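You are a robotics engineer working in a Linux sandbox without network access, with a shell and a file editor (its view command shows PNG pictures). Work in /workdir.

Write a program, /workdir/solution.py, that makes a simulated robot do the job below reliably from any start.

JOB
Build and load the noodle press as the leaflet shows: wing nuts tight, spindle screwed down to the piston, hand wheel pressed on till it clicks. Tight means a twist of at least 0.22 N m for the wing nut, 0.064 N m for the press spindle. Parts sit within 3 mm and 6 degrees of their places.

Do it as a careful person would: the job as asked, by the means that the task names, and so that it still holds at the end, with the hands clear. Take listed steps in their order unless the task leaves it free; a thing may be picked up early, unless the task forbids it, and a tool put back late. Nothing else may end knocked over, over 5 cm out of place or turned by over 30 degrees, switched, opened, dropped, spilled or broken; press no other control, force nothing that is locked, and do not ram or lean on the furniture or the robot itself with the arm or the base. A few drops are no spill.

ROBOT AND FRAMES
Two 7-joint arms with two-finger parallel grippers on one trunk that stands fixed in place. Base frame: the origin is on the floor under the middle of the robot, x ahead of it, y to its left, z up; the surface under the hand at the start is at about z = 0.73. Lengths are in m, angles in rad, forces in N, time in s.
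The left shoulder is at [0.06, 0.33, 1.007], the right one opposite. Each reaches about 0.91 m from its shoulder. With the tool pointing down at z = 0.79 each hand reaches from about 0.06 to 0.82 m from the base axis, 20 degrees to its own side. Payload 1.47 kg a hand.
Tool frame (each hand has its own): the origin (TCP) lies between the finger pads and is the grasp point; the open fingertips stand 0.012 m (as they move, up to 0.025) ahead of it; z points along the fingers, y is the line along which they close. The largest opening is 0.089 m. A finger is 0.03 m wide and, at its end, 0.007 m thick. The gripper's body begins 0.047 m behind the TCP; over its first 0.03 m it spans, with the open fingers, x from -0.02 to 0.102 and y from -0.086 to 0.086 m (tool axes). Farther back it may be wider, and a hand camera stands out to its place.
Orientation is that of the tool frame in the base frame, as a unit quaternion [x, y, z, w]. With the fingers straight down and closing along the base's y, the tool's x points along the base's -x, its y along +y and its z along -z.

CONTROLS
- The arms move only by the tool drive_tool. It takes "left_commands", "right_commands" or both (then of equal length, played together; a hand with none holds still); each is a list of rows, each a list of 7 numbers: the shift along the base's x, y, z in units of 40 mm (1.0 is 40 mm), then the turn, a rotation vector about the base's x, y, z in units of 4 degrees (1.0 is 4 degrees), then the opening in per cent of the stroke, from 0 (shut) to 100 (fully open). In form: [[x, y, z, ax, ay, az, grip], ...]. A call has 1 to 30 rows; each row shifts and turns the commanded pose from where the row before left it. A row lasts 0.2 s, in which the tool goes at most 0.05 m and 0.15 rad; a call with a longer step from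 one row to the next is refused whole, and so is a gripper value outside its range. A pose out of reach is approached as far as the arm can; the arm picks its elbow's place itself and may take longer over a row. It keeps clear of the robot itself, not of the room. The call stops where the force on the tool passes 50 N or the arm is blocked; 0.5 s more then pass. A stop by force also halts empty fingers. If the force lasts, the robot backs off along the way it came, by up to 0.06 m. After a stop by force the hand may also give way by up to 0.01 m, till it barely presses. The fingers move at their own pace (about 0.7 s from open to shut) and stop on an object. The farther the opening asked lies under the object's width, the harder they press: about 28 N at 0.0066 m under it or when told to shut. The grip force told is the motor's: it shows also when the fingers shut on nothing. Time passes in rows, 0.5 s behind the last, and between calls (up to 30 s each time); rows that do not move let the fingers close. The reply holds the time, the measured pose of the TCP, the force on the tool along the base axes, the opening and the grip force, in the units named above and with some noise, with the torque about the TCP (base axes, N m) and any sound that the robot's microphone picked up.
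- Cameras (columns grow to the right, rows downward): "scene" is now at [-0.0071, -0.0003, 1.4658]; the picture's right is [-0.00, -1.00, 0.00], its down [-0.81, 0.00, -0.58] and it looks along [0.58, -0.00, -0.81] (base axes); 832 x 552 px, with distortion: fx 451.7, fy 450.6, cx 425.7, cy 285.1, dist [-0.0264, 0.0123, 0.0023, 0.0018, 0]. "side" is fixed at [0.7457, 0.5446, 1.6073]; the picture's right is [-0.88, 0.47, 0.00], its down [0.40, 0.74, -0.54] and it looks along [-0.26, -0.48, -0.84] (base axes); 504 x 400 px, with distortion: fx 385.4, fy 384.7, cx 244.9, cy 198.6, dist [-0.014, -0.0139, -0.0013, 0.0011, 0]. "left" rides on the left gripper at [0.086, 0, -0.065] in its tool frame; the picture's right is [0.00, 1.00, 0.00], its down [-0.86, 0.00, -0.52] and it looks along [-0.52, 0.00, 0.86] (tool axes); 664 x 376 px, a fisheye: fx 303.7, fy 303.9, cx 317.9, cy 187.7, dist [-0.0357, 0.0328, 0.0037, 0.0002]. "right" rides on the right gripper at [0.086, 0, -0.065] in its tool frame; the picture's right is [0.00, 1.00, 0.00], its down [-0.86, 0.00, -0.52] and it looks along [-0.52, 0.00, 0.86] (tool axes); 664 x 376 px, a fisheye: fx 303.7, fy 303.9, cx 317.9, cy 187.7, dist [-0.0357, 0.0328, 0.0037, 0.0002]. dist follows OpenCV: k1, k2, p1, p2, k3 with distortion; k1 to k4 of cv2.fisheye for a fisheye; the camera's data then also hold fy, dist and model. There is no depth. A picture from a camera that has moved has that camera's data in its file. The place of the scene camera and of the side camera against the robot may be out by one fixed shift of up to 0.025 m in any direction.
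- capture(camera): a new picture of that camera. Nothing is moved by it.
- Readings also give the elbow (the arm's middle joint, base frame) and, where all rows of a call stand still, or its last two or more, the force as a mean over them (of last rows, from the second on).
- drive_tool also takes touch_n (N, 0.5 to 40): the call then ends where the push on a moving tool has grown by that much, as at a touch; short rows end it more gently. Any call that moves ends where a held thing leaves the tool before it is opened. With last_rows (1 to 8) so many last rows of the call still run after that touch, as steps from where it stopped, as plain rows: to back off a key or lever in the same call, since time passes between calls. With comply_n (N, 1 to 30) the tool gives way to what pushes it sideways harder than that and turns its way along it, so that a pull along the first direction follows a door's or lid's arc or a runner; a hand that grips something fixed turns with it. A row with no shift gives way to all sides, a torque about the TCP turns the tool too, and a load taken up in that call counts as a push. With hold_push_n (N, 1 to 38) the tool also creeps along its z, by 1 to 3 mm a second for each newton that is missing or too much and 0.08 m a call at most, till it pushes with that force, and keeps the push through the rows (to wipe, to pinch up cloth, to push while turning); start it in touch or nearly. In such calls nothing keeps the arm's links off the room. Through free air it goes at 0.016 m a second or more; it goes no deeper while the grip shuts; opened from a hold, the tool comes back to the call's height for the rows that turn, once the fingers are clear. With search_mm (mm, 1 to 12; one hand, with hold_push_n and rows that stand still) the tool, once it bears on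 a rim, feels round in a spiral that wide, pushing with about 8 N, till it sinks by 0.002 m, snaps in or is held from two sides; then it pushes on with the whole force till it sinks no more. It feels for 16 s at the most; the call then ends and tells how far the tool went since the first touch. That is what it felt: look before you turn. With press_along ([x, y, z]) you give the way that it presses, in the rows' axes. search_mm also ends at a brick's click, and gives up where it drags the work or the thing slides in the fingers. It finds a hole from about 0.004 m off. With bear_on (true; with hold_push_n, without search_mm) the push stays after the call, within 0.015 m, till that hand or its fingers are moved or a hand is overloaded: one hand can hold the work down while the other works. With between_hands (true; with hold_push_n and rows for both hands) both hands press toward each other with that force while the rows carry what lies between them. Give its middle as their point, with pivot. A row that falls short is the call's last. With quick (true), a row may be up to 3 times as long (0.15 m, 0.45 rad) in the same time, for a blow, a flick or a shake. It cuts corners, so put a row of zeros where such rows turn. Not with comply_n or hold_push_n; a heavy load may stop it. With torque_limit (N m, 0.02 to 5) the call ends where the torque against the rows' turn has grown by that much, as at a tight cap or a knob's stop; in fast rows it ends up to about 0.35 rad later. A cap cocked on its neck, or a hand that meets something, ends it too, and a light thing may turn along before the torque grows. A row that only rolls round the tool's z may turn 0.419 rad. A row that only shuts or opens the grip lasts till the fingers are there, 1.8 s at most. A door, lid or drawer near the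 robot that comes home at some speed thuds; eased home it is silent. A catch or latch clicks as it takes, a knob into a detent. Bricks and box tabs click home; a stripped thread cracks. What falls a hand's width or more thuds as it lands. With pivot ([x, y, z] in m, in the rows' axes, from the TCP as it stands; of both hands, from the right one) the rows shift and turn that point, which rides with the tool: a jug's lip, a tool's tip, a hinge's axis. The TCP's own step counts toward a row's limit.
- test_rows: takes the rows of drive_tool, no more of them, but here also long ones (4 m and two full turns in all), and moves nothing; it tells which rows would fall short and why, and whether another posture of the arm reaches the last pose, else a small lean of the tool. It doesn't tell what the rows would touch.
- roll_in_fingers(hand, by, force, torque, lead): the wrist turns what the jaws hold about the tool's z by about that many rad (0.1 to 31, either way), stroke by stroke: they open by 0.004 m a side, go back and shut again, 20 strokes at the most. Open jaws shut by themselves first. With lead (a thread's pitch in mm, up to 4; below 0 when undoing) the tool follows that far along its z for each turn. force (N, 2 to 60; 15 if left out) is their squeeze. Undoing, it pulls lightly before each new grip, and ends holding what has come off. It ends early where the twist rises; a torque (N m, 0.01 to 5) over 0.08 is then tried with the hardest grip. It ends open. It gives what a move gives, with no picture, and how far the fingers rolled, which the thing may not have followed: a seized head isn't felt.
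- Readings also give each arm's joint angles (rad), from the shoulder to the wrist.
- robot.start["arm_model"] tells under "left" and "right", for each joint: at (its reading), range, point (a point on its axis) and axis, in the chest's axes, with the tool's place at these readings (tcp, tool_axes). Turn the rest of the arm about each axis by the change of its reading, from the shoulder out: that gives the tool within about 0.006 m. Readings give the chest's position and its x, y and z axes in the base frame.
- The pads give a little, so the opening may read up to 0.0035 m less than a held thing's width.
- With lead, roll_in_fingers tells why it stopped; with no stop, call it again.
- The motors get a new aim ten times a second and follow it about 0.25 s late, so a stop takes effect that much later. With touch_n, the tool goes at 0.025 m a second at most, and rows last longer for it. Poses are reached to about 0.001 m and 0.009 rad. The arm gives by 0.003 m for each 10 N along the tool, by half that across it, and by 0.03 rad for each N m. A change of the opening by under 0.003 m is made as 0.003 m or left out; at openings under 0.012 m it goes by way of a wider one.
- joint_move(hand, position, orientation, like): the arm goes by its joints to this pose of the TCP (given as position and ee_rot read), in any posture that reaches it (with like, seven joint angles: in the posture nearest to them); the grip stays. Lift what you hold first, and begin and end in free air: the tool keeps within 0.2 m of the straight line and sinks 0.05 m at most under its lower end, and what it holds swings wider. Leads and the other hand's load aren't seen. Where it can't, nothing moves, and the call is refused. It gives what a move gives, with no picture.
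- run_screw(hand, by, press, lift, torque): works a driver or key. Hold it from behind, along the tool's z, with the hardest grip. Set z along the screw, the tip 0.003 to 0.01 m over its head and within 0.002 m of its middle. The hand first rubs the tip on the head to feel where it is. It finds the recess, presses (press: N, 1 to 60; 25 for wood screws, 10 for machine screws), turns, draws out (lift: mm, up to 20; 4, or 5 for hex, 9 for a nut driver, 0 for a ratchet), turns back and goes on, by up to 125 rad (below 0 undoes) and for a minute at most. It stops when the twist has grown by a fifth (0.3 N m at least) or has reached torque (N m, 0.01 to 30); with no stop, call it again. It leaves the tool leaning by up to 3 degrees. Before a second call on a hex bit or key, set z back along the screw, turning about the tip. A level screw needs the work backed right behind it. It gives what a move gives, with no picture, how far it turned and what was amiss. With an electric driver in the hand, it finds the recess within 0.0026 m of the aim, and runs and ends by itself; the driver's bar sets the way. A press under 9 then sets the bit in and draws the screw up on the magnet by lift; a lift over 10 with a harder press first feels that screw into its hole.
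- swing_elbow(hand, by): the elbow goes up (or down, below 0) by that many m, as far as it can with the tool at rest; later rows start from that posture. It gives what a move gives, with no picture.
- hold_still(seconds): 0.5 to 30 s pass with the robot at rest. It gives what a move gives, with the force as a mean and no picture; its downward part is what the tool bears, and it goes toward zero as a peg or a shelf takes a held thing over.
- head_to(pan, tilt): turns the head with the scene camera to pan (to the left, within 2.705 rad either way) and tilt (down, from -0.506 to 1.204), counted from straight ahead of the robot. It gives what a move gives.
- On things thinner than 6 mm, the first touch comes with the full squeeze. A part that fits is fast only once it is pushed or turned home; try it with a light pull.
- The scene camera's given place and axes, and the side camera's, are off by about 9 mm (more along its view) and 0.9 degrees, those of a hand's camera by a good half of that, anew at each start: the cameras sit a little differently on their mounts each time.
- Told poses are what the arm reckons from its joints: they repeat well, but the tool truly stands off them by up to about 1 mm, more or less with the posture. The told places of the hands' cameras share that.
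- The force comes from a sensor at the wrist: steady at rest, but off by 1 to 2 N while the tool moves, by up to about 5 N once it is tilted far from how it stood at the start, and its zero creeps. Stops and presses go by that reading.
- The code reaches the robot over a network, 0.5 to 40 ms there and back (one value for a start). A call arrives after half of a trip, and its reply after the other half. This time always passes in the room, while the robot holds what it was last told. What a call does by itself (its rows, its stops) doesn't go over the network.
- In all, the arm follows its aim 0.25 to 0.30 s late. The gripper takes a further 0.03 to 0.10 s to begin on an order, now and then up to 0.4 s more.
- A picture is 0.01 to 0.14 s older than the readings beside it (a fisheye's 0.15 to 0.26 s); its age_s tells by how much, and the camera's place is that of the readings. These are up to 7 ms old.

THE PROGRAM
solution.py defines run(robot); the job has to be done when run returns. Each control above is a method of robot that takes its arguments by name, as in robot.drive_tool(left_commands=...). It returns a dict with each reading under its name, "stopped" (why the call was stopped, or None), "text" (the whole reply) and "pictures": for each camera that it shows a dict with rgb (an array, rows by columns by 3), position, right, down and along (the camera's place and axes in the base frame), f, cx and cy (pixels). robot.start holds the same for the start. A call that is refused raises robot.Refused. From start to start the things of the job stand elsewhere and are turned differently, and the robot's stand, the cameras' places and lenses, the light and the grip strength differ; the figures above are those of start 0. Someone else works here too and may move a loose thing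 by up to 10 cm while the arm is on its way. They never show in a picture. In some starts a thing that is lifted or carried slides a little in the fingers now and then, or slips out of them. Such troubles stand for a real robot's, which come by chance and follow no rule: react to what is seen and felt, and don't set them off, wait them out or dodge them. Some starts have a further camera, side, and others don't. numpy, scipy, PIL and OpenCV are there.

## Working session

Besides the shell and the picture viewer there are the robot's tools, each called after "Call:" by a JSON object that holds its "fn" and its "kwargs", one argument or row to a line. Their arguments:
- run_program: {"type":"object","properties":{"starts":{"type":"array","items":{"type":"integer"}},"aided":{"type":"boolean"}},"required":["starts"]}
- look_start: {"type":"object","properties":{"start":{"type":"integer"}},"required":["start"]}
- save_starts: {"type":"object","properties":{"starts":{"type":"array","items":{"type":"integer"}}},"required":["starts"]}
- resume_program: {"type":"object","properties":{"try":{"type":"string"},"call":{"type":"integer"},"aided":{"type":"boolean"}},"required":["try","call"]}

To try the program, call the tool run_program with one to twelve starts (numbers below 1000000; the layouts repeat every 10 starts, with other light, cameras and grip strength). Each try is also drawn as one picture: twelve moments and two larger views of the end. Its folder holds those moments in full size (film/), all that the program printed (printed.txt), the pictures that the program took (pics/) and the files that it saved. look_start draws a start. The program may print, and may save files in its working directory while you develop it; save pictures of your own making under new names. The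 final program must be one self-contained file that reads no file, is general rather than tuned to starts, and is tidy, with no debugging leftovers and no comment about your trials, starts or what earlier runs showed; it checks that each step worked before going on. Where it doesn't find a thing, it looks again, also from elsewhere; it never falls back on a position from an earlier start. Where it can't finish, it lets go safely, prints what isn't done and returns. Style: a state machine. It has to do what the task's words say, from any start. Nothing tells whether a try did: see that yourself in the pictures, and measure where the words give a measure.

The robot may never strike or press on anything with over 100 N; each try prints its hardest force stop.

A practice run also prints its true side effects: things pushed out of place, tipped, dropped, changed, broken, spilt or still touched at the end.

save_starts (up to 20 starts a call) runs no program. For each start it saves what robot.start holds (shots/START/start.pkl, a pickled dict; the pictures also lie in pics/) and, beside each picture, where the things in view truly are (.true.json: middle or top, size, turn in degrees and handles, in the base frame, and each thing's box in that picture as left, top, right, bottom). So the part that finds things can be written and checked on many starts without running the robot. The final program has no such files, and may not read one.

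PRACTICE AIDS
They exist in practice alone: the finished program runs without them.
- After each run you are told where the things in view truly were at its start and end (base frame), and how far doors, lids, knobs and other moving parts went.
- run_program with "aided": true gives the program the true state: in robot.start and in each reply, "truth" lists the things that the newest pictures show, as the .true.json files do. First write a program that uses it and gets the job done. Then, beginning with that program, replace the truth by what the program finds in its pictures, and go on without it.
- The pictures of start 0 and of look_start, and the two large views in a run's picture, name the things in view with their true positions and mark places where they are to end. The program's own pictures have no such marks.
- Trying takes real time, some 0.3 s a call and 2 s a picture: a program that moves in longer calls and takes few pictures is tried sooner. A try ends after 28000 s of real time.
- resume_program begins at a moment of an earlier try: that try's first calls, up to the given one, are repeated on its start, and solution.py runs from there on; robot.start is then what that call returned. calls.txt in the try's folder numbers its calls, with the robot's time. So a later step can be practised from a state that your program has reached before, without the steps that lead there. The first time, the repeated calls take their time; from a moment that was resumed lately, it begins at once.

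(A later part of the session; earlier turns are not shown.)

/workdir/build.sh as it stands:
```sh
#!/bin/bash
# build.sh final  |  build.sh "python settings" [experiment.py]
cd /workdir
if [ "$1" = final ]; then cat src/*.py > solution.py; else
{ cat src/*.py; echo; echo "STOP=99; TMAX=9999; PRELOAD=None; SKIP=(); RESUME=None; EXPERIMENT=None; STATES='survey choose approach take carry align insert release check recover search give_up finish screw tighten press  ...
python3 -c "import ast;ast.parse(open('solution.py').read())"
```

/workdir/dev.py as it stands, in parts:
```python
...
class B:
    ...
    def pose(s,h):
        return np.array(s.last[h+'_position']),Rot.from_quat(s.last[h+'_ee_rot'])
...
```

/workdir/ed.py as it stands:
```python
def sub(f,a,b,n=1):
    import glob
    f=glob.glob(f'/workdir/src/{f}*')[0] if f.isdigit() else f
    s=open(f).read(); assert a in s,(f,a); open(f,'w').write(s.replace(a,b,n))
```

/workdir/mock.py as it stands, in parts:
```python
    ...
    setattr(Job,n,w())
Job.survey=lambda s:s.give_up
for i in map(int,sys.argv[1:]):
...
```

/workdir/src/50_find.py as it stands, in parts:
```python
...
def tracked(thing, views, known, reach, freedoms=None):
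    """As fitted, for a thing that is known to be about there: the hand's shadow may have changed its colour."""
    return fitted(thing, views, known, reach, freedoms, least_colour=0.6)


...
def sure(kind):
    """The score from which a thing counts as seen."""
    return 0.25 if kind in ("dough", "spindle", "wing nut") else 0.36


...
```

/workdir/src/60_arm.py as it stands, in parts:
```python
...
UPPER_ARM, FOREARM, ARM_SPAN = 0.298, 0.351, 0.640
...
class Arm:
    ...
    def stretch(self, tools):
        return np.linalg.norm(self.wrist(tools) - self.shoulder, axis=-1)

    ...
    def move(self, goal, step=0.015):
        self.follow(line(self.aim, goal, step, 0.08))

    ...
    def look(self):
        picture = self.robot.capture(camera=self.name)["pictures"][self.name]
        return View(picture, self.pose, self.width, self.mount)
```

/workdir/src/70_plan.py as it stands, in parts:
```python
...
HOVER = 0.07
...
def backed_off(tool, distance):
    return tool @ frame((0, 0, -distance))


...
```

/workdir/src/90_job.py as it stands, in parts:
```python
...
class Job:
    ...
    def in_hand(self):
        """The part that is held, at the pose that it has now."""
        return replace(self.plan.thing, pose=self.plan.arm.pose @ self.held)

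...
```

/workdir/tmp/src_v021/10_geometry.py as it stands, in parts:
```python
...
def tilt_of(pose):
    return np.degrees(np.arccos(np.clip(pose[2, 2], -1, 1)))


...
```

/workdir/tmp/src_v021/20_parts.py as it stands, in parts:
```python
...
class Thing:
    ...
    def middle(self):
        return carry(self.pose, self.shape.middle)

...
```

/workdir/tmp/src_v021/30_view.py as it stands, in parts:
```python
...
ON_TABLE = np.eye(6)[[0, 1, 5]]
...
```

View /workdir/runs/023_start38/film.png

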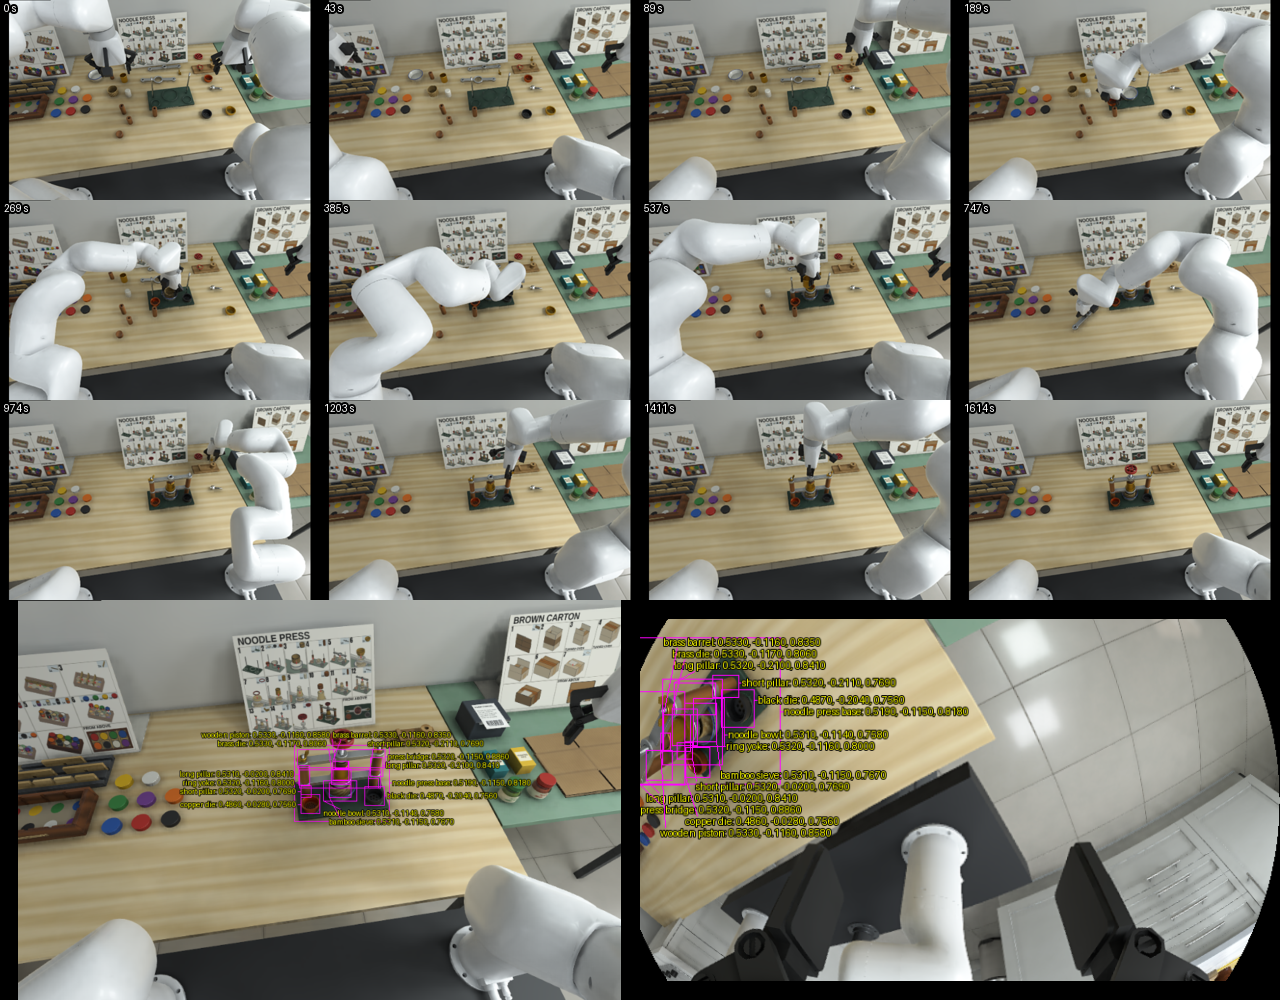

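```bash
cd /workdir && n=$(grep -an "^choose \[17\]" runs/021_start36/log.txt | head -1 | cut -d: -f1); tail -n +$n runs/021_start36/log.txt | grep -av "^  #" | cut -c1-220 | head -90; grep -a "found" runs/021_start36/log.txt | head -1 | grep -ao "('spindle[^)]*)\|('stand[^)]*)"
```

```text
choose [17] spindle #582
  PLAN spindle S right cost 3.3 (1.8 0.8 0.6) w 0.012 lean -112/-0 tip [ 4. -0. 12.] drop 0.01 | sw18 r-49 s0.614 | sw32 r-113 s0.327 cpu 1.6
approach [17] spindle #582
    fit spindle 0.46 d [ -0.94  -1.3  -11.97] rot [-3.54 -3.94  0.38] at [0.7228, -0.2808, 0.7447]
take [17] spindle #584
  TROUBLE the hand met something on its way to the part
PRINT spindle: the hand met something on its way to the part
recover [17] spindle #586
search [17] spindle #588
    fit spindle 0.38 d [ 1.98  1.48 10.68] rot [ 2.63  3.04 -1.04] at [0.7248, -0.2793, 0.7554]
    fit spindle 0.38 d [ 1.98  1.48 10.62] rot [ 2.6   3.01 -1.04] at [0.7248, -0.2793, 0.7554]
  found [('spindle', '', [0.751, -0.305, 0.748], 101)] cpu 0.6
choose [17] spindle #600
  PLAN spindle S right cost 4.0 (1.5 2.1 0.4) w 0.012 lean -105/-0 tip [ 5. -0. 11.] drop 0.006 | sw15 r-49 s0.637 | sw25 r-108 s0.314 cpu 1.8
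approach [17] spindle #600
    fit spindle 0.47 d [-0.87  0.02 -0.43] rot [ 0.61  0.64 -0.06] at [0.7239, -0.2793, 0.755]
take [17] spindle #603
    fit spindle 0.46 d [-0.18 -0.59  0.14] rot [-0.58 -0.8   0.55] at [0.7237, -0.2799, 0.7551]
    inhand spindle 0.0015 0.41 d [-0.03  0.65  0.46] rot [ 0.    0.65 -0.  ]
carry [17] spindle #610
  TROUBLE stopped in row 5 (right hand): the held thing left the tool; the commanded pose is now the measured one
PRINT spindle: stopped in row 5 (right hand): the held thing left the tool; the commanded pose is now the measured one
recover [17] spindle #611
search [17] spindle #614
    fit spindle 0.02 d [0.69 1.56 3.06] rot [0.67 0.1  0.02] at [0.7513, -0.3032, 0.7331]
    fit spindle 0.03 d [ 7.18 -4.73  0.47] rot [ 1.45  1.6  -0.03] at [0.7578, -0.3095, 0.7305]
  found [('spindle', '', [0.749, -0.302, 0.749], 102)] cpu 6.8
choose [17] spindle #626
  PLAN spindle S right cost 3.8 (1.2 2.2 0.4) w 0.012 lean -105/-0 tip [ 5. -0. 17.] drop 0.006 | sw15 r-46 s0.638 | sw25 r-108 s0.312 cpu 1.7
approach [17] spindle #626
    fit spindle 0.49 d [0.27 0.96 0.21] rot [ 1.06  1.69 -1.52] at [0.7217, -0.277, 0.7568]
take [17] spindle #629
  TROUBLE the arm fell short
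PRINT spindle: the arm fell short
recover [17] spindle #630
search [17] spindle #632
    fit spindle 0.37 d [-0.12 -1.1  -0.37] rot [-1.06 -1.71  1.5 ] at [0.7216, -0.2781, 0.7564]
    fit spindle 0.37 d [-0.12 -1.11 -0.39] rot [-1.07 -1.73  1.5 ] at [0.7216, -0.2781, 0.7564]
  found [('spindle', '', [0.749, -0.302, 0.748], 102)] cpu 0.6
choose [17] spindle #644
  PLAN spindle S right cost 3.8 (1.2 2.2 0.4) w 0.012 lean -105/-0 tip [ 5. -0. 17.] drop 0.006 | sw15 r-46 s0.638 | sw25 r-108 s0.312 cpu 1.5
approach [17] spindle #644
    fit spindle 0.50 d [-1.72 -1.3   0.16] rot [1.44 1.33 1.01] at [0.7198, -0.2794, 0.7565]
take [17] spindle #647
    fit spindle 0.35 d [ 1.24  0.93 -0.14] rot [-1.59 -1.6  -0.86] at [0.7211, -0.2785, 0.7564]
    inhand spindle 0.0015 0.43 d [-0.05  0.77  0.7 ] rot [ 0.    0.42 -0.  ]
carry [17] spindle #654
align [17] spindle #657
    inhand spindle 0.0015 0.57 d [ 0.18 -0.09 -0.5 ] rot [-0.   -0.53 -0.  ]
    inhand spindle 0.008 0.57 d [ 0.18 -0.09 -0.5 ] rot [-0.   -0.53  0.  ]
insert [17] spindle #657
    height spindle 6.0 drop 6.0 off [0.42 0.03] calls 2 offset [ 244.78 -160.03   79.82]
release [17] spindle #659
check [17] spindle #661
    fit spindle 0.14 d [-3.26  2.25 -0.98] rot [1.67 1.57 2.74] at [0.3667, -0.1257, 0.7399]
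    fit spindle 0.12 d [ -2.28   0.07 -13.9 ] rot [-2.82 -1.03  3.23] at [0.3677, -0.1279, 0.727]
    fit spindle 0.13 d [ -2.13  -0.16 -13.63] rot [-3.64 -1.57  3.51] at [0.3678, -0.1281, 0.7273]
    fit spindle 0.13 d [ -4.    -1.47 -11.18] rot [-3.19 -0.96  5.43] at [0.3659, -0.1294, 0.7297]
  TROUBLE the part is not seen where it was left
PRINT spindle: the part is not seen where it was left
recover [17] spindle #668
search [17] spindle #670
    fit spindle 0.13 d [-3.88  0.17 -4.52] rot [-0.65  0.53  4.18] at [0.3661, -0.1278, 0.7364]
    fit spindle 0.40 d [ 3.16  4.27 -6.45] rot [0.31 0.96 3.95] at [0.3731, -0.1237, 0.7345]
  found [('spindle', '', [0.394, -0.154, 0.741], 81)] cpu 0.5
choose [17] spindle #682
  PLAN spindle P right cost 1.4 (0.5 0.2 0.7) w 0.028 lean -60/-0 tip [ 7. -0. 60.] drop 0.0 | sw21 r-67 s0.333 | sw60 r-23 s0.351 cpu 0.1
approach [17] spindle #682
    fit spindle 0.43 d [-1.66  0.87 -0.52] rot [-0.41 -0.24  0.24] at [0.3714, -0.1228, 0.734]
take [17] spindle #687
    fit spindle 0.41 d [ 0.98 -0.99  0.47] rot [-0.38 -0.29 -0.14] at [0.3724, -0.1238, 0.7344]
    inhand spindle 0.0015 0.41 d [1.26 0.48 2.26] rot [-0.    2.54 -0.  ]
carry [17] spindle #694
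align [17] spindle #699
    inhand spindle 0.0015 0.49 d [-0.65 -0.11  0.31] rot [ 0.   -0.05  0.  ]
    inhand spindle 0.008 0.49 d [-0.64 -0.11  0.32] rot [-0.   -0.03  0.  ]
    fit base 0.61 d [-0.31 -0.38  0.  ] rot [ 0.    0.   -0.17] at [0.5723, -0.0149, 0.73]
    fit bridge 0.37 d [0.34 0.36 0.  ] rot [0. 0. 0.] at [0.5858, -0.0151, 0.876]
insert [17] spindle #699
    height spindle 2.1 drop 0.0 off [ 0.42 -1.  ] calls 8 offset [ 1.03 10.05  0.33]
release [17] spindle #707
check [17] spindle #709
    fit spindle 0.53 d [2.05 2.7  0.81] rot [ 2.15 -1.73 -0.01] at [0.5881, -0.0135, 0.8788]
choose [17] spindle #710
  PLAN spindle F right cost 0.7 (0.7 0.0 0.0) w 0.028 lean -0/-0 tip [ 0.  0. 52.] drop 0.0 | sw3 r1 s0.559 | sw0 r0 s0.571 cpu 0.0
approach [17] spindle #710
    fit spindle 0.57 d [-0.34  0.43  2.07] rot [-0.12  1.34  0.04] at [0.5878, -0.013, 0.8809]
take [17] spindle #713
    fit spindle 0.57 d [-1.33 -2.76 -1.72] rot [-2.09  0.59  0.  ] at [0.5864, -0.0158, 0.8792]
screw [17] spindle #720
('stand', '', [0.722, -0.284, 0.75], 0)
('spindle', '', [0.751, -0.305, 0.749], 102)
```

```bash
cd /workdir && for r in runs/021_start3? runs/01[5-9]_start2?; do echo "== $r"; grep -a "found" $r/log.txt | head -1 | grep -ao "('spindle[^)]*)"; n=$(grep -an "^choose \[17\]" $r/log.txt | head -1 | cut -d: -f1); [ -n "$n" ] && tail -n +$n $r/log.txt | grep -a "PLAN spindle\|fit spindle\|PRINT" | cut -c1-150 | head -4; done; cat ov.py
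```

```text
== runs/021_start30
('spindle', '', [0.594, -0.23, 0.741], 82)
  PLAN spindle P right cost 1.8 (0.5 0.3 0.9) w 0.028 lean -68/-0 tip [ 7. -0. 49.] drop 0.0 | sw15 r-15 s0.547 | sw67 r73 s0.347 cpu 0.5
    fit spindle 0.42 d [-0.42 -1.54 -2.06] rot [-0.38 -1.81  1.21] at [0.5563, -0.2272, 0.734]
    fit spindle 0.41 d [ 0.7  -0.09  0.52] rot [-0.01 -0.19 -0.05] at [0.557, -0.2273, 0.7346]
    fit spindle 0.55 d [0.04 1.25 1.73] rot [1.32 0.03 0.01] at [0.4561, 0.0444, 0.8797]
== runs/021_start31
('spindle', '', [0.707, -0.063, 0.748], 99)
  PLAN spindle P left cost 1.8 (0.5 0.6 0.7) w 0.028 lean -60/-0 tip [ 7. -0. 54.] drop 0.0 | sw19 r-39 s0.604 | sw60 r-40 s0.379 cpu 0.1
    fit spindle 0.40 d [-0.33 -0.09  0.75] rot [ 0.36 -0.1  -0.02] at [0.3781, -0.145, 0.7342]
    fit spindle 0.44 d [-0.14 -0.66  0.13] rot [-0.4   0.13 -0.04] at [0.378, -0.1456, 0.7343]
    fit spindle 0.56 d [ 2.14 -2.58  1.23] rot [-1.22 -0.88  0.04] at [0.5816, -0.0205, 0.8792]
== runs/021_start32
('spindle', '', [0.658, -0.266, 0.742], 84)
  PLAN spindle P right cost 2.4 (0.5 0.9 0.9) w 0.028 lean 68/-0 tip [-7. -0. 57.] drop 0.0 | sw16 r78 s0.499 | sw67 r71 s0.540 cpu 1.4
    fit spindle 0.55 d [-6.02  0.16 -3.98] rot [-3.77  1.52  4.94] at [0.6613, -0.2297, 0.7338]
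    fit spindle 0.49 d [0.43 0.13 1.3 ] rot [ 0.36 -0.11 -0.02] at [0.6617, -0.2295, 0.7351]
    fit spindle 0.63 d [ 3.84 -6.97  3.52] rot [ 0.97  1.05 -0.04] at [0.5759, -0.069, 0.8815]
== runs/021_start33
('spindle', '', [0.672, -0.009, 0.748], 102)
  PLAN spindle P left cost 1.9 (0.5 0.6 0.7) w 0.028 lean 60/-0 tip [-7. -0. 60.] drop 0.0 | sw21 r-27 s0.400 | sw60 r-68 s0.427 cpu 0.3
    fit spindle 0.46 d [-4.28 -1.8   1.13] rot [-0.2   0.33 -2.33] at [0.4554, -0.1375, 0.7378]
    fit spindle 0.37 d [-0.19  0.13 -2.08] rot [-0.01 -0.09  0.72] at [0.4552, -0.1373, 0.7358]
    fit spindle 0.53 d [0.26 0.86 1.18] rot [-0.31  0.39  0.  ] at [0.4587, 0.1059, 0.8792]
== runs/021_start34
('spindle', '', [0.829, -0.268, 0.74], 80)
  PLAN spindle P right cost 2.0 (0.7 1.0 0.3) w 0.028 lean 38/-0 tip [ 0.  0. 52.] drop 0.0 | sw43 r72 s0.617 | sw37 r83 s0.400 cpu 0.6
    fit spindle 0.43 d [-0.26  0.34 -0.16] rot [ 0.48 -0.16  0.45] at [0.8462, -0.2351, 0.7333]
    fit spindle 0.44 d [ 0.15 -0.58  0.92] rot [-0.36  0.15 -0.09] at [0.8463, -0.2357, 0.7342]
    fit spindle 0.58 d [-1.17  0.57  1.75] rot [0.06 0.47 0.03] at [0.4628, -0.106, 0.8798]
== runs/021_start35
('spindle', '', [0.45, -0.27, 0.741], 81)
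  PLAN spindle P right cost 1.6 (0.5 0.3 0.7) w 0.028 lean 60/-0 tip [-7. -0. 54.] drop 0.0 | sw21 r-53 s0.241 | sw60 r-68 s0.408 cpu 0.4
    fit spindle 0.42 d [-0.22 -0.66 -0.02] rot [-0.68 -1.1  -0.27] at [0.482, -0.2894, 0.7354]
    fit spindle 0.40 d [-0.67 -0.87  0.88] rot [ 0.44  0.96 -1.1 ] at [0.4813, -0.2902, 0.7363]
    fit spindle 0.58 d [-1.08  1.87  1.79] rot [-2.17 -0.27  0.04] at [0.4385, -0.0998, 0.8798]
== runs/021_start36
('spindle', '', [0.751, -0.305, 0.749], 102)
  PLAN spindle S right cost 3.3 (1.8 0.8 0.6) w 0.012 lean -112/-0 tip [ 4. -0. 12.] drop 0.01 | sw18 r-49 s0.614 | sw32 r-113 s0.327 cpu 1.6
    fit spindle 0.46 d [ -0.94  -1.3  -11.97] rot [-3.54 -3.94  0.38] at [0.7228, -0.2808, 0.7447]
PRINT spindle: the hand met something on its way to the part
    fit spindle 0.38 d [ 1.98  1.48 10.68] rot [ 2.63  3.04 -1.04] at [0.7248, -0.2793, 0.7554]
== runs/021_start37
('spindle', '', [0.738, -0.116, 0.742], 83)
  PLAN spindle S right cost 1.1 (0.5 0.5 0.1) w 0.028 lean -98/-0 tip [ 8. -0. 57.] drop 0.0 | sw14 r-0 s0.591 | sw17 r100 s0.326 cpu 0.8
    fit spindle 0.35 d [ 0.26 -2.92 -6.14] rot [ 0.22 -1.71  2.15] at [0.7026, -0.1298, 0.732]
    fit spindle 0.38 d [1.6  0.41 2.71] rot [ 0.67 -1.62 -0.37] at [0.7042, -0.1294, 0.7347]
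    fit spindle 0.35 d [-0.26  0.12  0.19] rot [-0.54 -0.03 -1.34] at [0.4264, -0.1722, 0.7349]
== runs/021_start38
('spindle', '', [0.547, -0.394, 0.741], 81)
== runs/021_start39
('spindle', '', [0.591, -0.363, 0.741], 80)
  PLAN spindle P right cost 1.7 (0.5 0.4 0.7) w 0.028 lean -60/-0 tip [ 7. -0. 60.] drop 0.0 | sw20 r-62 s0.503 | sw60 r44 s0.365 cpu 0.4
    fit spindle 0.50 d [ 0.15 -0.6  -0.09] rot [-0.45 -0.13 -0.08] at [0.5826, -0.3281, 0.7348]
    fit spindle 0.50 d [ 0.15 -0.25 -0.16] rot [-0.36 -0.11 -0.11] at [0.5827, -0.3283, 0.7346]
    fit spindle 0.53 d [-1.02  3.2   0.8 ] rot [ 2.38  0.87 -0.01] at [0.5804, -0.0178, 0.8788]
== runs/019_start20
('spindle', '', [0.594, -0.23, 0.741], 81)
== runs/019_start21
PRINT spindle: the part is not to be seen
  PLAN spindle P right cost 1.8 (0.5 0.6 0.7) w 0.028 lean -60/-0 tip [ 7. -0. 60.] drop 0.0 | sw20 r81 s0.625 | sw60 r44 s0.364 cpu 0.9
    fit spindle 0.47 d [ 0.36 -0.71 -0.77] rot [ 0.34  0.19 -0.41] at [0.7248, -0.1369, 0.7342]
    fit spindle 0.44 d [-0.48  0.84  0.35] rot [ 0.38  0.15 -0.21] at [0.7244, -0.1361, 0.7345]
== runs/019_start22
('spindle', '', [0.654, -0.266, 0.741], 81)
  PLAN spindle P right cost 2.0 (1.1 0.5 0.4) w 0.028 lean -45/-0 tip [-5.  0. 47.] drop 0.0 | sw38 r-81 s0.455 | sw45 r-37 s0.353 cpu 1.4
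    fit spindle 0.48 d [ 0.95  1.27 -1.3 ] rot [-1.4   0.12 -0.68] at [0.661, -0.228, 0.7337]
    fit spindle 0.49 d [-0.09 -1.44  0.75] rot [ 0.01 -0.05 -0.25] at [0.6609, -0.2294, 0.7344]
    fit spindle 0.54 d [-1.32 -0.31  1.53] rot [-0.34  1.03  0.  ] at [0.5705, -0.064, 0.8795]
== runs/019_start23
('spindle', '', [0.67, -0.008, 0.748], 101)
  PLAN spindle P left cost 1.6 (0.5 0.1 0.9) w 0.028 lean 68/-0 tip [-7. -0. 61.] drop 0.0 | sw13 r-36 s0.434 | sw67 r-66 s0.429 cpu 0.2
    fit spindle 0.48 d [-0.01  0.92 -2.18] rot [2.85 0.48 0.2 ] at [0.4561, -0.1366, 0.734]
    fit spindle 0.45 d [-0.19 -0.14  0.37] rot [-1.58 -0.25 -0.32] at [0.456, -0.1368, 0.7344]
PRINT spindle: the press is not where it was
== runs/019_start24
('spindle', '', [0.829, -0.267, 0.741], 80)
  PLAN spindle P right cost 1.7 (0.7 0.7 0.3) w 0.028 lean 38/-0 tip [ 0.  0. 52.] drop 0.0 | sw43 r72 s0.617 | sw37 r83 s0.399 cpu 0.4
    fit spindle 0.39 d [-0.4  -0.15  0.4 ] rot [0.04 0.03 0.29] at [0.8454, -0.2347, 0.7351]
    fit spindle 0.47 d [ 0.4   0.34 -0.26] rot [ 0.97 -0.56 -0.16] at [0.8458, -0.2344, 0.7348]
    fit spindle 0.52 d [-2.12  2.02  2.47] rot [0.34 0.19 0.01] at [0.4609, -0.1052, 0.8805]
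== runs/019_start25
('spindle', '', [0.45, -0.27, 0.742], 82)
  PLAN spindle P right cost 1.6 (0.5 0.3 0.7) w 0.028 lean 60/-0 tip [-7. -0. 50.] drop 0.0 | sw22 r-52 s0.242 | sw60 r-68 s0.407 cpu 0.4
    fit spindle 0.49 d [-1.56 -1.8  -1.28] rot [ 0.34  0.98 -1.5 ] at [0.4809, -0.2904, 0.7358]
    fit spindle 0.42 d [-0.25  0.   -0.01] rot [ 0.25  0.47 -0.14] at [0.4807, -0.2904, 0.7357]
PRINT spindle: the press is not where it was
== runs/019_start26
('spindle', '', [0.752, -0.303, 0.75], 102)
  PLAN spindle S right cost 3.3 (1.8 0.8 0.6) w 0.012 lean -112/-0 tip [ 4. -0. 12.] drop 0.01 | sw18 r-49 s0.615 | sw32 r-113 s0.327 cpu 1.2
    fit spindle 0.44 d [ -2.34  -2.21 -14.04] rot [-3.29 -3.77  0.61] at [0.723, -0.2805, 0.7432]
PRINT spindle: the hand met something on its way to the part
    fit spindle 0.36 d [ 2.91  2.75 12.92] rot [ 2.88  3.34 -1.28] at [0.7259, -0.2777, 0.7561]
== runs/019_start27
('spindle', '', [0.74, -0.116, 0.74], 80)
  PLAN spindle S right cost 1.4 (0.5 0.7 0.1) w 0.028 lean -98/-0 tip [ 8. -0. 63.] drop 0.0 | sw17 r1 s0.586 | sw17 r99 s0.325 cpu 1.0
    fit spindle 0.35 d [ 0.03 -0.91  0.71] rot [-0.24 -0.03  1.36] at [0.7046, -0.1287, 0.7343]
    fit spindle 0.45 d [0.2  0.09 0.47] rot [ 0.07 -0.17 -0.08] at [0.7048, -0.1286, 0.7347]
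    fit spindle 0.28 d [0.03 0.58 0.15] rot [-0.29  0.05 -1.07] at [0.4257, -0.1709, 0.7346]
== runs/019_start28
('spindle', '', [0.548, -0.394, 0.74], 81)
  PLAN spindle P right cost 1.5 (0.5 0.1 0.9) w 0.028 lean 68/-0 tip [-7. -0. 49.] drop 0.0 | sw14 r-98 s0.421 | sw67 r70 s0.478 cpu 0.7
    fit spindle 0.45 d [-0.51  0.88 -0.27] rot [ 2.31 -0.27 -0.07] at [0.5425, -0.4301, 0.7344]
    fit spindle 0.44 d [-0.23 -0.22  0.43] rot [-1.99  0.18  0.3 ] at [0.5423, -0.4303, 0.7348]
PRINT spindle: the press is not where it was
== runs/019_start29
('spindle', '', [0.592, -0.363, 0.742], 81)
# ov.py run n1 n2 ... : overlays ; no n -> list
exec(open('/workdir/vis.py').read())
run=sys.argv[1]; Ls=looks(run)
if len(sys.argv)==2: print([(n,L['state'],L['kind']) for n,L in Ls.items() if L['state']!='survey'])
else:
    ns=[int(a) for a in sys.argv[2:] if a.isdigit()]; raw='raw' in sys.argv
    sheet([overlay(Ls[n],[] if raw else None,2 if len(ns)==1 else 1) for n in ns],2 if len(ns)>1 else 1)
```

```bash
cd /workdir && grep -an -A8 "^take \[17\] spindle #629" runs/021_start36/log.txt | cut -c1-300;  grep -an -B4 -A10 "^take \[17\] spindle #647" runs/021_start36/log.txt | cut -c1-300; grep -a "out of reach" runs/021_start3?/log.txt | cut -c1-200 | head -30
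```

```text
1088:take [17] spindle #629
1089-  #630 t1298  r n5  [0.7399, -0.2677, 0.8408] F [0.2, 0.9, 1.1] T [-0.09, 0.04, -0.02] w 0.0236 0.1 q [ 12  72 -14   1  45]  right hand out of reach, approached as far as the arm can: row 1 (row 1: the arm is stretched; short by 0.013 m and 0.035 rad)
1090-  TROUBLE the arm fell short
1091-PRINT spindle: the arm fell short
1092-recover [17] spindle #630
1093-  #631 t1299  r n3  [0.7399, -0.2677, 0.8408] F [0.24, 0.86, 1.04] T [-0.09, 0.04, -0.02] w 0.0236 0.0 q [ 12  72 -14   1  45] 
1094-  #632 t1302  r n10  [0.7192, -0.2621, 0.8887] F [0.28, 0.87, 0.9] T [-0.11, 0.05, -0.02] w 0.0236 0.0 q [ 16  57 -14   0  45] 
1095-search [17] spindle #632
1096-  #633 t1307  r n21  [0.7138, -0.3442, 0.9799] F [-0.1, 0.68, 0.86] T [-0.13, 0.02, -0.02] w 0.0885 0.1 q [ 13  42 -26  17 114] 
1114-  #645 t1334  r n30  [0.7381, -0.2683, 0.8469] F [0.2, 0.9, 0.9] T [-0.11, 0.04, -0.02] w 0.0239 0.1 q [ 12  72 -14   2  44]  right hand out of reach, approached as far as the arm can: row 30 (row 30: the arm is stretched; short by 0.009 m and 0.0 rad)
1115-  #646 t1336  r n3  [0.7383, -0.2687, 0.8459] F [0.23, 0.9, 0.95] T [-0.1, 0.03, -0.02] w 0.0239 0.0 q [ 12  72 -14   2  44] 
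1116-  #647 capture
1117-    fit spindle 0.50 d [-1.72 -1.3   0.16] rot [1.44 1.33 1.01] at [0.7198, -0.2794, 0.7565]
1118:take [17] spindle #647
1119-  #648 t1338  r n6  [0.7391, -0.2765, 0.8157] F [0.18, 0.89, 0.86] T [-0.12, 0.02, 0.0] w 0.0239 0.2 q [ 11  76 -14   2  43] 
1120-  #649 t1340  r n10 {'touch_n': 3.5} [0.7365, -0.2846, 0.7725] F [0.1, 0.9, 1.1] T [-0.11, 0.01, 0.0] w 0.0239 0.1 q [ 12  70 -12   0  43] 
1121-  #650 t1341  r n4  [0.7365, -0.2845, 0.7727] F [0.08, 0.88, 1.06] T [-0.1, 0.01, 0.01] w 0.0239 0.1 q [ 12  70 -12   0  43] 
1122-  #651 capture
1123-    fit spindle 0.35 d [ 1.24  0.93 -0.14] rot [-1.59 -1.6  -0.86] at [0.7211, -0.2785, 0.7564]
1124-  #652 t1343  r n4  [0.736, -0.2839, 0.7734] F [0.27, 0.86, 0.89] T [-0.1, 0.05, -0.01] w 0.0239 0.1 q [ 13  67 -12  -1  45] 
1125-  #653 t1344  r n3  [0.736, -0.2837, 0.7734] F [0.21, 1.22, 1.08] T [-0.08, 0.06, -0.01] w 0.0118 28.3 q [ 13  67 -13  -1  45] 
1126-  #654 capture
1127-    inhand spindle 0.0015 0.43 d [-0.05  0.77  0.7 ] rot [ 0.    0.42 -0.  ]
1128-carry [17] spindle #654
runs/021_start36/log.txt:  #630 t1298  r n5  [0.7399, -0.2677, 0.8408] F [0.2, 0.9, 1.1] T [-0.09, 0.04, -0.02] w 0.0236 0.1 q [ 12  72 -14   1  45]  right hand out of reach, approached as far as the 
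runs/021_start36/log.txt:  #645 t1334  r n30  [0.7381, -0.2683, 0.8469] F [0.2, 0.9, 0.9] T [-0.11, 0.04, -0.02] w 0.0239 0.1 q [ 12  72 -14   2  44]  right hand out of reach, approached as far as the
runs/021_start38/log.txt:  #581 t1233  l n30  [0.3082, 0.0685, 0.9351] F [-0.4, 0.0, -0.7] T [-0.05, -0.07, 0.05] w 0.05 0.1 q [-89  80 103 -81  42]  left hand out of reach, approached as far as the a
runs/021_start38/log.txt:  #583 t1235  l n10  [0.3083, 0.0683, 0.9351] F [-0.4, 0.0, -0.7] T [-0.05, -0.08, 0.06] w 0.0628 0.0 q [-89  80 103 -81  42]  left hand out of reach, approached as far as the
runs/021_start38/log.txt:  #585 t1237  l n10  [0.3083, 0.0683, 0.9351] F [-0.6, 0.0, -0.8] T [-0.06, -0.1, 0.07] w 0.0628 0.1 q [-89  80 103 -81  42]  left hand out of reach, approached as far as the 
runs/021_start38/log.txt:  #587 t1239  l n10  [0.3083, 0.0683, 0.9351] F [-0.5, 0.1, -0.7] T [-0.06, -0.08, 0.05] w 0.0628 0.0 q [-89  80 103 -81  42]  left hand out of reach, approached as far as the
runs/021_start38/log.txt:  #589 t1240  l n10  [0.3083, 0.0683, 0.9351] F [-0.6, 0.0, -0.8] T [-0.07, -0.1, 0.07] w 0.0628 0.0 q [-89  80 103 -81  42]  left hand out of reach, approached as far as the 
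runs/021_start38/log.txt:  #591 t1242  l n10  [0.3083, 0.0683, 0.9351] F [-0.4, 0.1, -0.8] T [-0.08, -0.08, 0.05] w 0.0628 0.0 q [-89  80 103 -81  42]  left hand out of reach, approached as far as the
runs/021_start38/log.txt:  #593 t1244  l n10  [0.3083, 0.0683, 0.9351] F [-0.5, 0.0, -0.7] T [-0.05, -0.08, 0.06] w 0.0628 0.0 q [-89  80 103 -81  42]  left hand out of reach, approached as far as the
runs/021_start38/log.txt:  #595 t1246  l n10  [0.3083, 0.0683, 0.9351] F [-0.7, 0.0, -0.7] T [-0.06, -0.1, 0.07] w 0.0628 0.0 q [-89  80 103 -81  42]  left hand out of reach, approached as far as the 
runs/021_start38/log.txt:  #597 t1248  l n10  [0.3083, 0.0683, 0.9351] F [-0.6, 0.0, -0.8] T [-0.06, -0.1, 0.07] w 0.0628 0.0 q [-89  80 103 -81  42]  left hand out of reach, approached as far as the 
runs/021_start38/log.txt:  #598 t1249  l n24  [0.3083, 0.0683, 0.9351] F [-0.6, 0.1, -0.7] T [-0.07, -0.1, 0.07] w 0.0628 0.1 q [-89  80 103 -81  42]  left hand out of reach, approached as far as the 
```

```bash
cd /workdir && cat > /tmp/e1.py <<'E'
from ed import sub
sub('70','''        way = np.array([backed_off(tool, distance) for distance in (0, 0.02, 0.045, HOVER)])
''','''        way = np.array([backed_off(tool, distance) for distance in (0, 0.02, 0.045, HOVER)])
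        if arm.stretch(way).max() > FULL_SPAN:
            return np.inf
''')
sub('70','''        away = np.array([backed_off(tool, distance) for distance in (0, 0.02, 0.05)])
''','''        away = np.array([backed_off(tool, distance) for distance in (0, 0.02, 0.05)])
        if arm.stretch(away).max() > FULL_SPAN:
            return np.inf
''')
sub('60','''UPPER_ARM, FOREARM, ARM_SPAN = 0.298, 0.351, 0.640
''','''UPPER_ARM, FOREARM = 0.298, 0.351
ARM_SPAN, FULL_SPAN = 0.640, 0.645
''')
sub('90','''        """Looks at the part and carries the planned grasp over to where it is seen; gives the tool's pose."""
        plan, thing, known = self.plan, self.plan.thing, self.bench.things
        self.views.append(plan.arm.look())
        for views in (self.views[-1:], self.views) if tilt_of(thing.pose) < 1 else (self.views,):
            seen = tracked(thing, views, known, reach)
            if seen.score > 0.8 * sure(thing.kind):
''','''        """Looks at the part and carries the planned grasp over to where it is seen; gives the tool's pose.
        Views from one side may leave the height of a lying part open: then it is kept as it was."""
        plan, thing, known = self.plan, self.plan.thing, self.bench.things
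        self.views.append(plan.arm.look())
        stands = tilt_of(thing.pose) < 1
        for views, freedoms in ((self.views[-1:] if stands else self.views, None), (self.views, None if stands else ON_TABLE)):
            seen = tracked(thing, views, known, reach, freedoms)
            if seen.score > 0.8 * sure(thing.kind) and abs(seen.middle[2] - thing.middle[2]) < 0.005:
''')
sub('90','''        """Lets go and draws the hand back."""
        plan, arm, thing = self.plan, self.plan.arm, self.plan.thing
        thing.pose = self.in_hand.pose
        if tilt_of(plan.leave.part) < 1:
''','''        """Lets go and draws the hand back. A part that is not left standing comes to rest in its own way."""
        plan, arm, thing = self.plan, self.plan.arm, self.plan.thing
        thing.pose, stands = self.in_hand.pose, tilt_of(plan.leave.part) < 1
        if stands:
''')
sub('90','''        arm.move(backed_off(arm.aim, 0.05), 0.008)
        return self.check

    def check(self):''','''        arm.move(backed_off(arm.aim, 0.05), 0.008)
        return self.check if stands else self.search

    def check(self):''')
E
PYTHONPATH=$PYTHONPATH:/workdir python3 /tmp/e1.py; export OMP_NUM_THREADS=1 OPENBLAS_NUM_THREADS=1; sed -i 's/^Job.survey=lambda s:s.give_up/Job.survey=lambda s:s.give_up\nfitted0=fitted/' mock.py; (python3 mock.py 0 1 2 3 4 & python3 mock.py 5 6 7 8 9; wait) 2>&1 | tail -40
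```

```text
5 built 19 sim 1064 cpu 40
0 built 19 sim 1077 cpu 41
1 built 19 sim 1101 cpu 47
6 built 19 sim 1110 cpu 49
2 built 19 sim 1072 cpu 33
7 built 19 sim 1137 cpu 35
3 built 19 sim 1123 cpu 22
8 built 19 sim 1120 cpu 45
4 built 19 sim 1050 cpu 36
9 built 19 sim 1054 cpu 37
```

```bash
cd /workdir && cp -r src tmp/src_v024 && ./build.sh "TMAX=3000"
```

```text
(no output)
```

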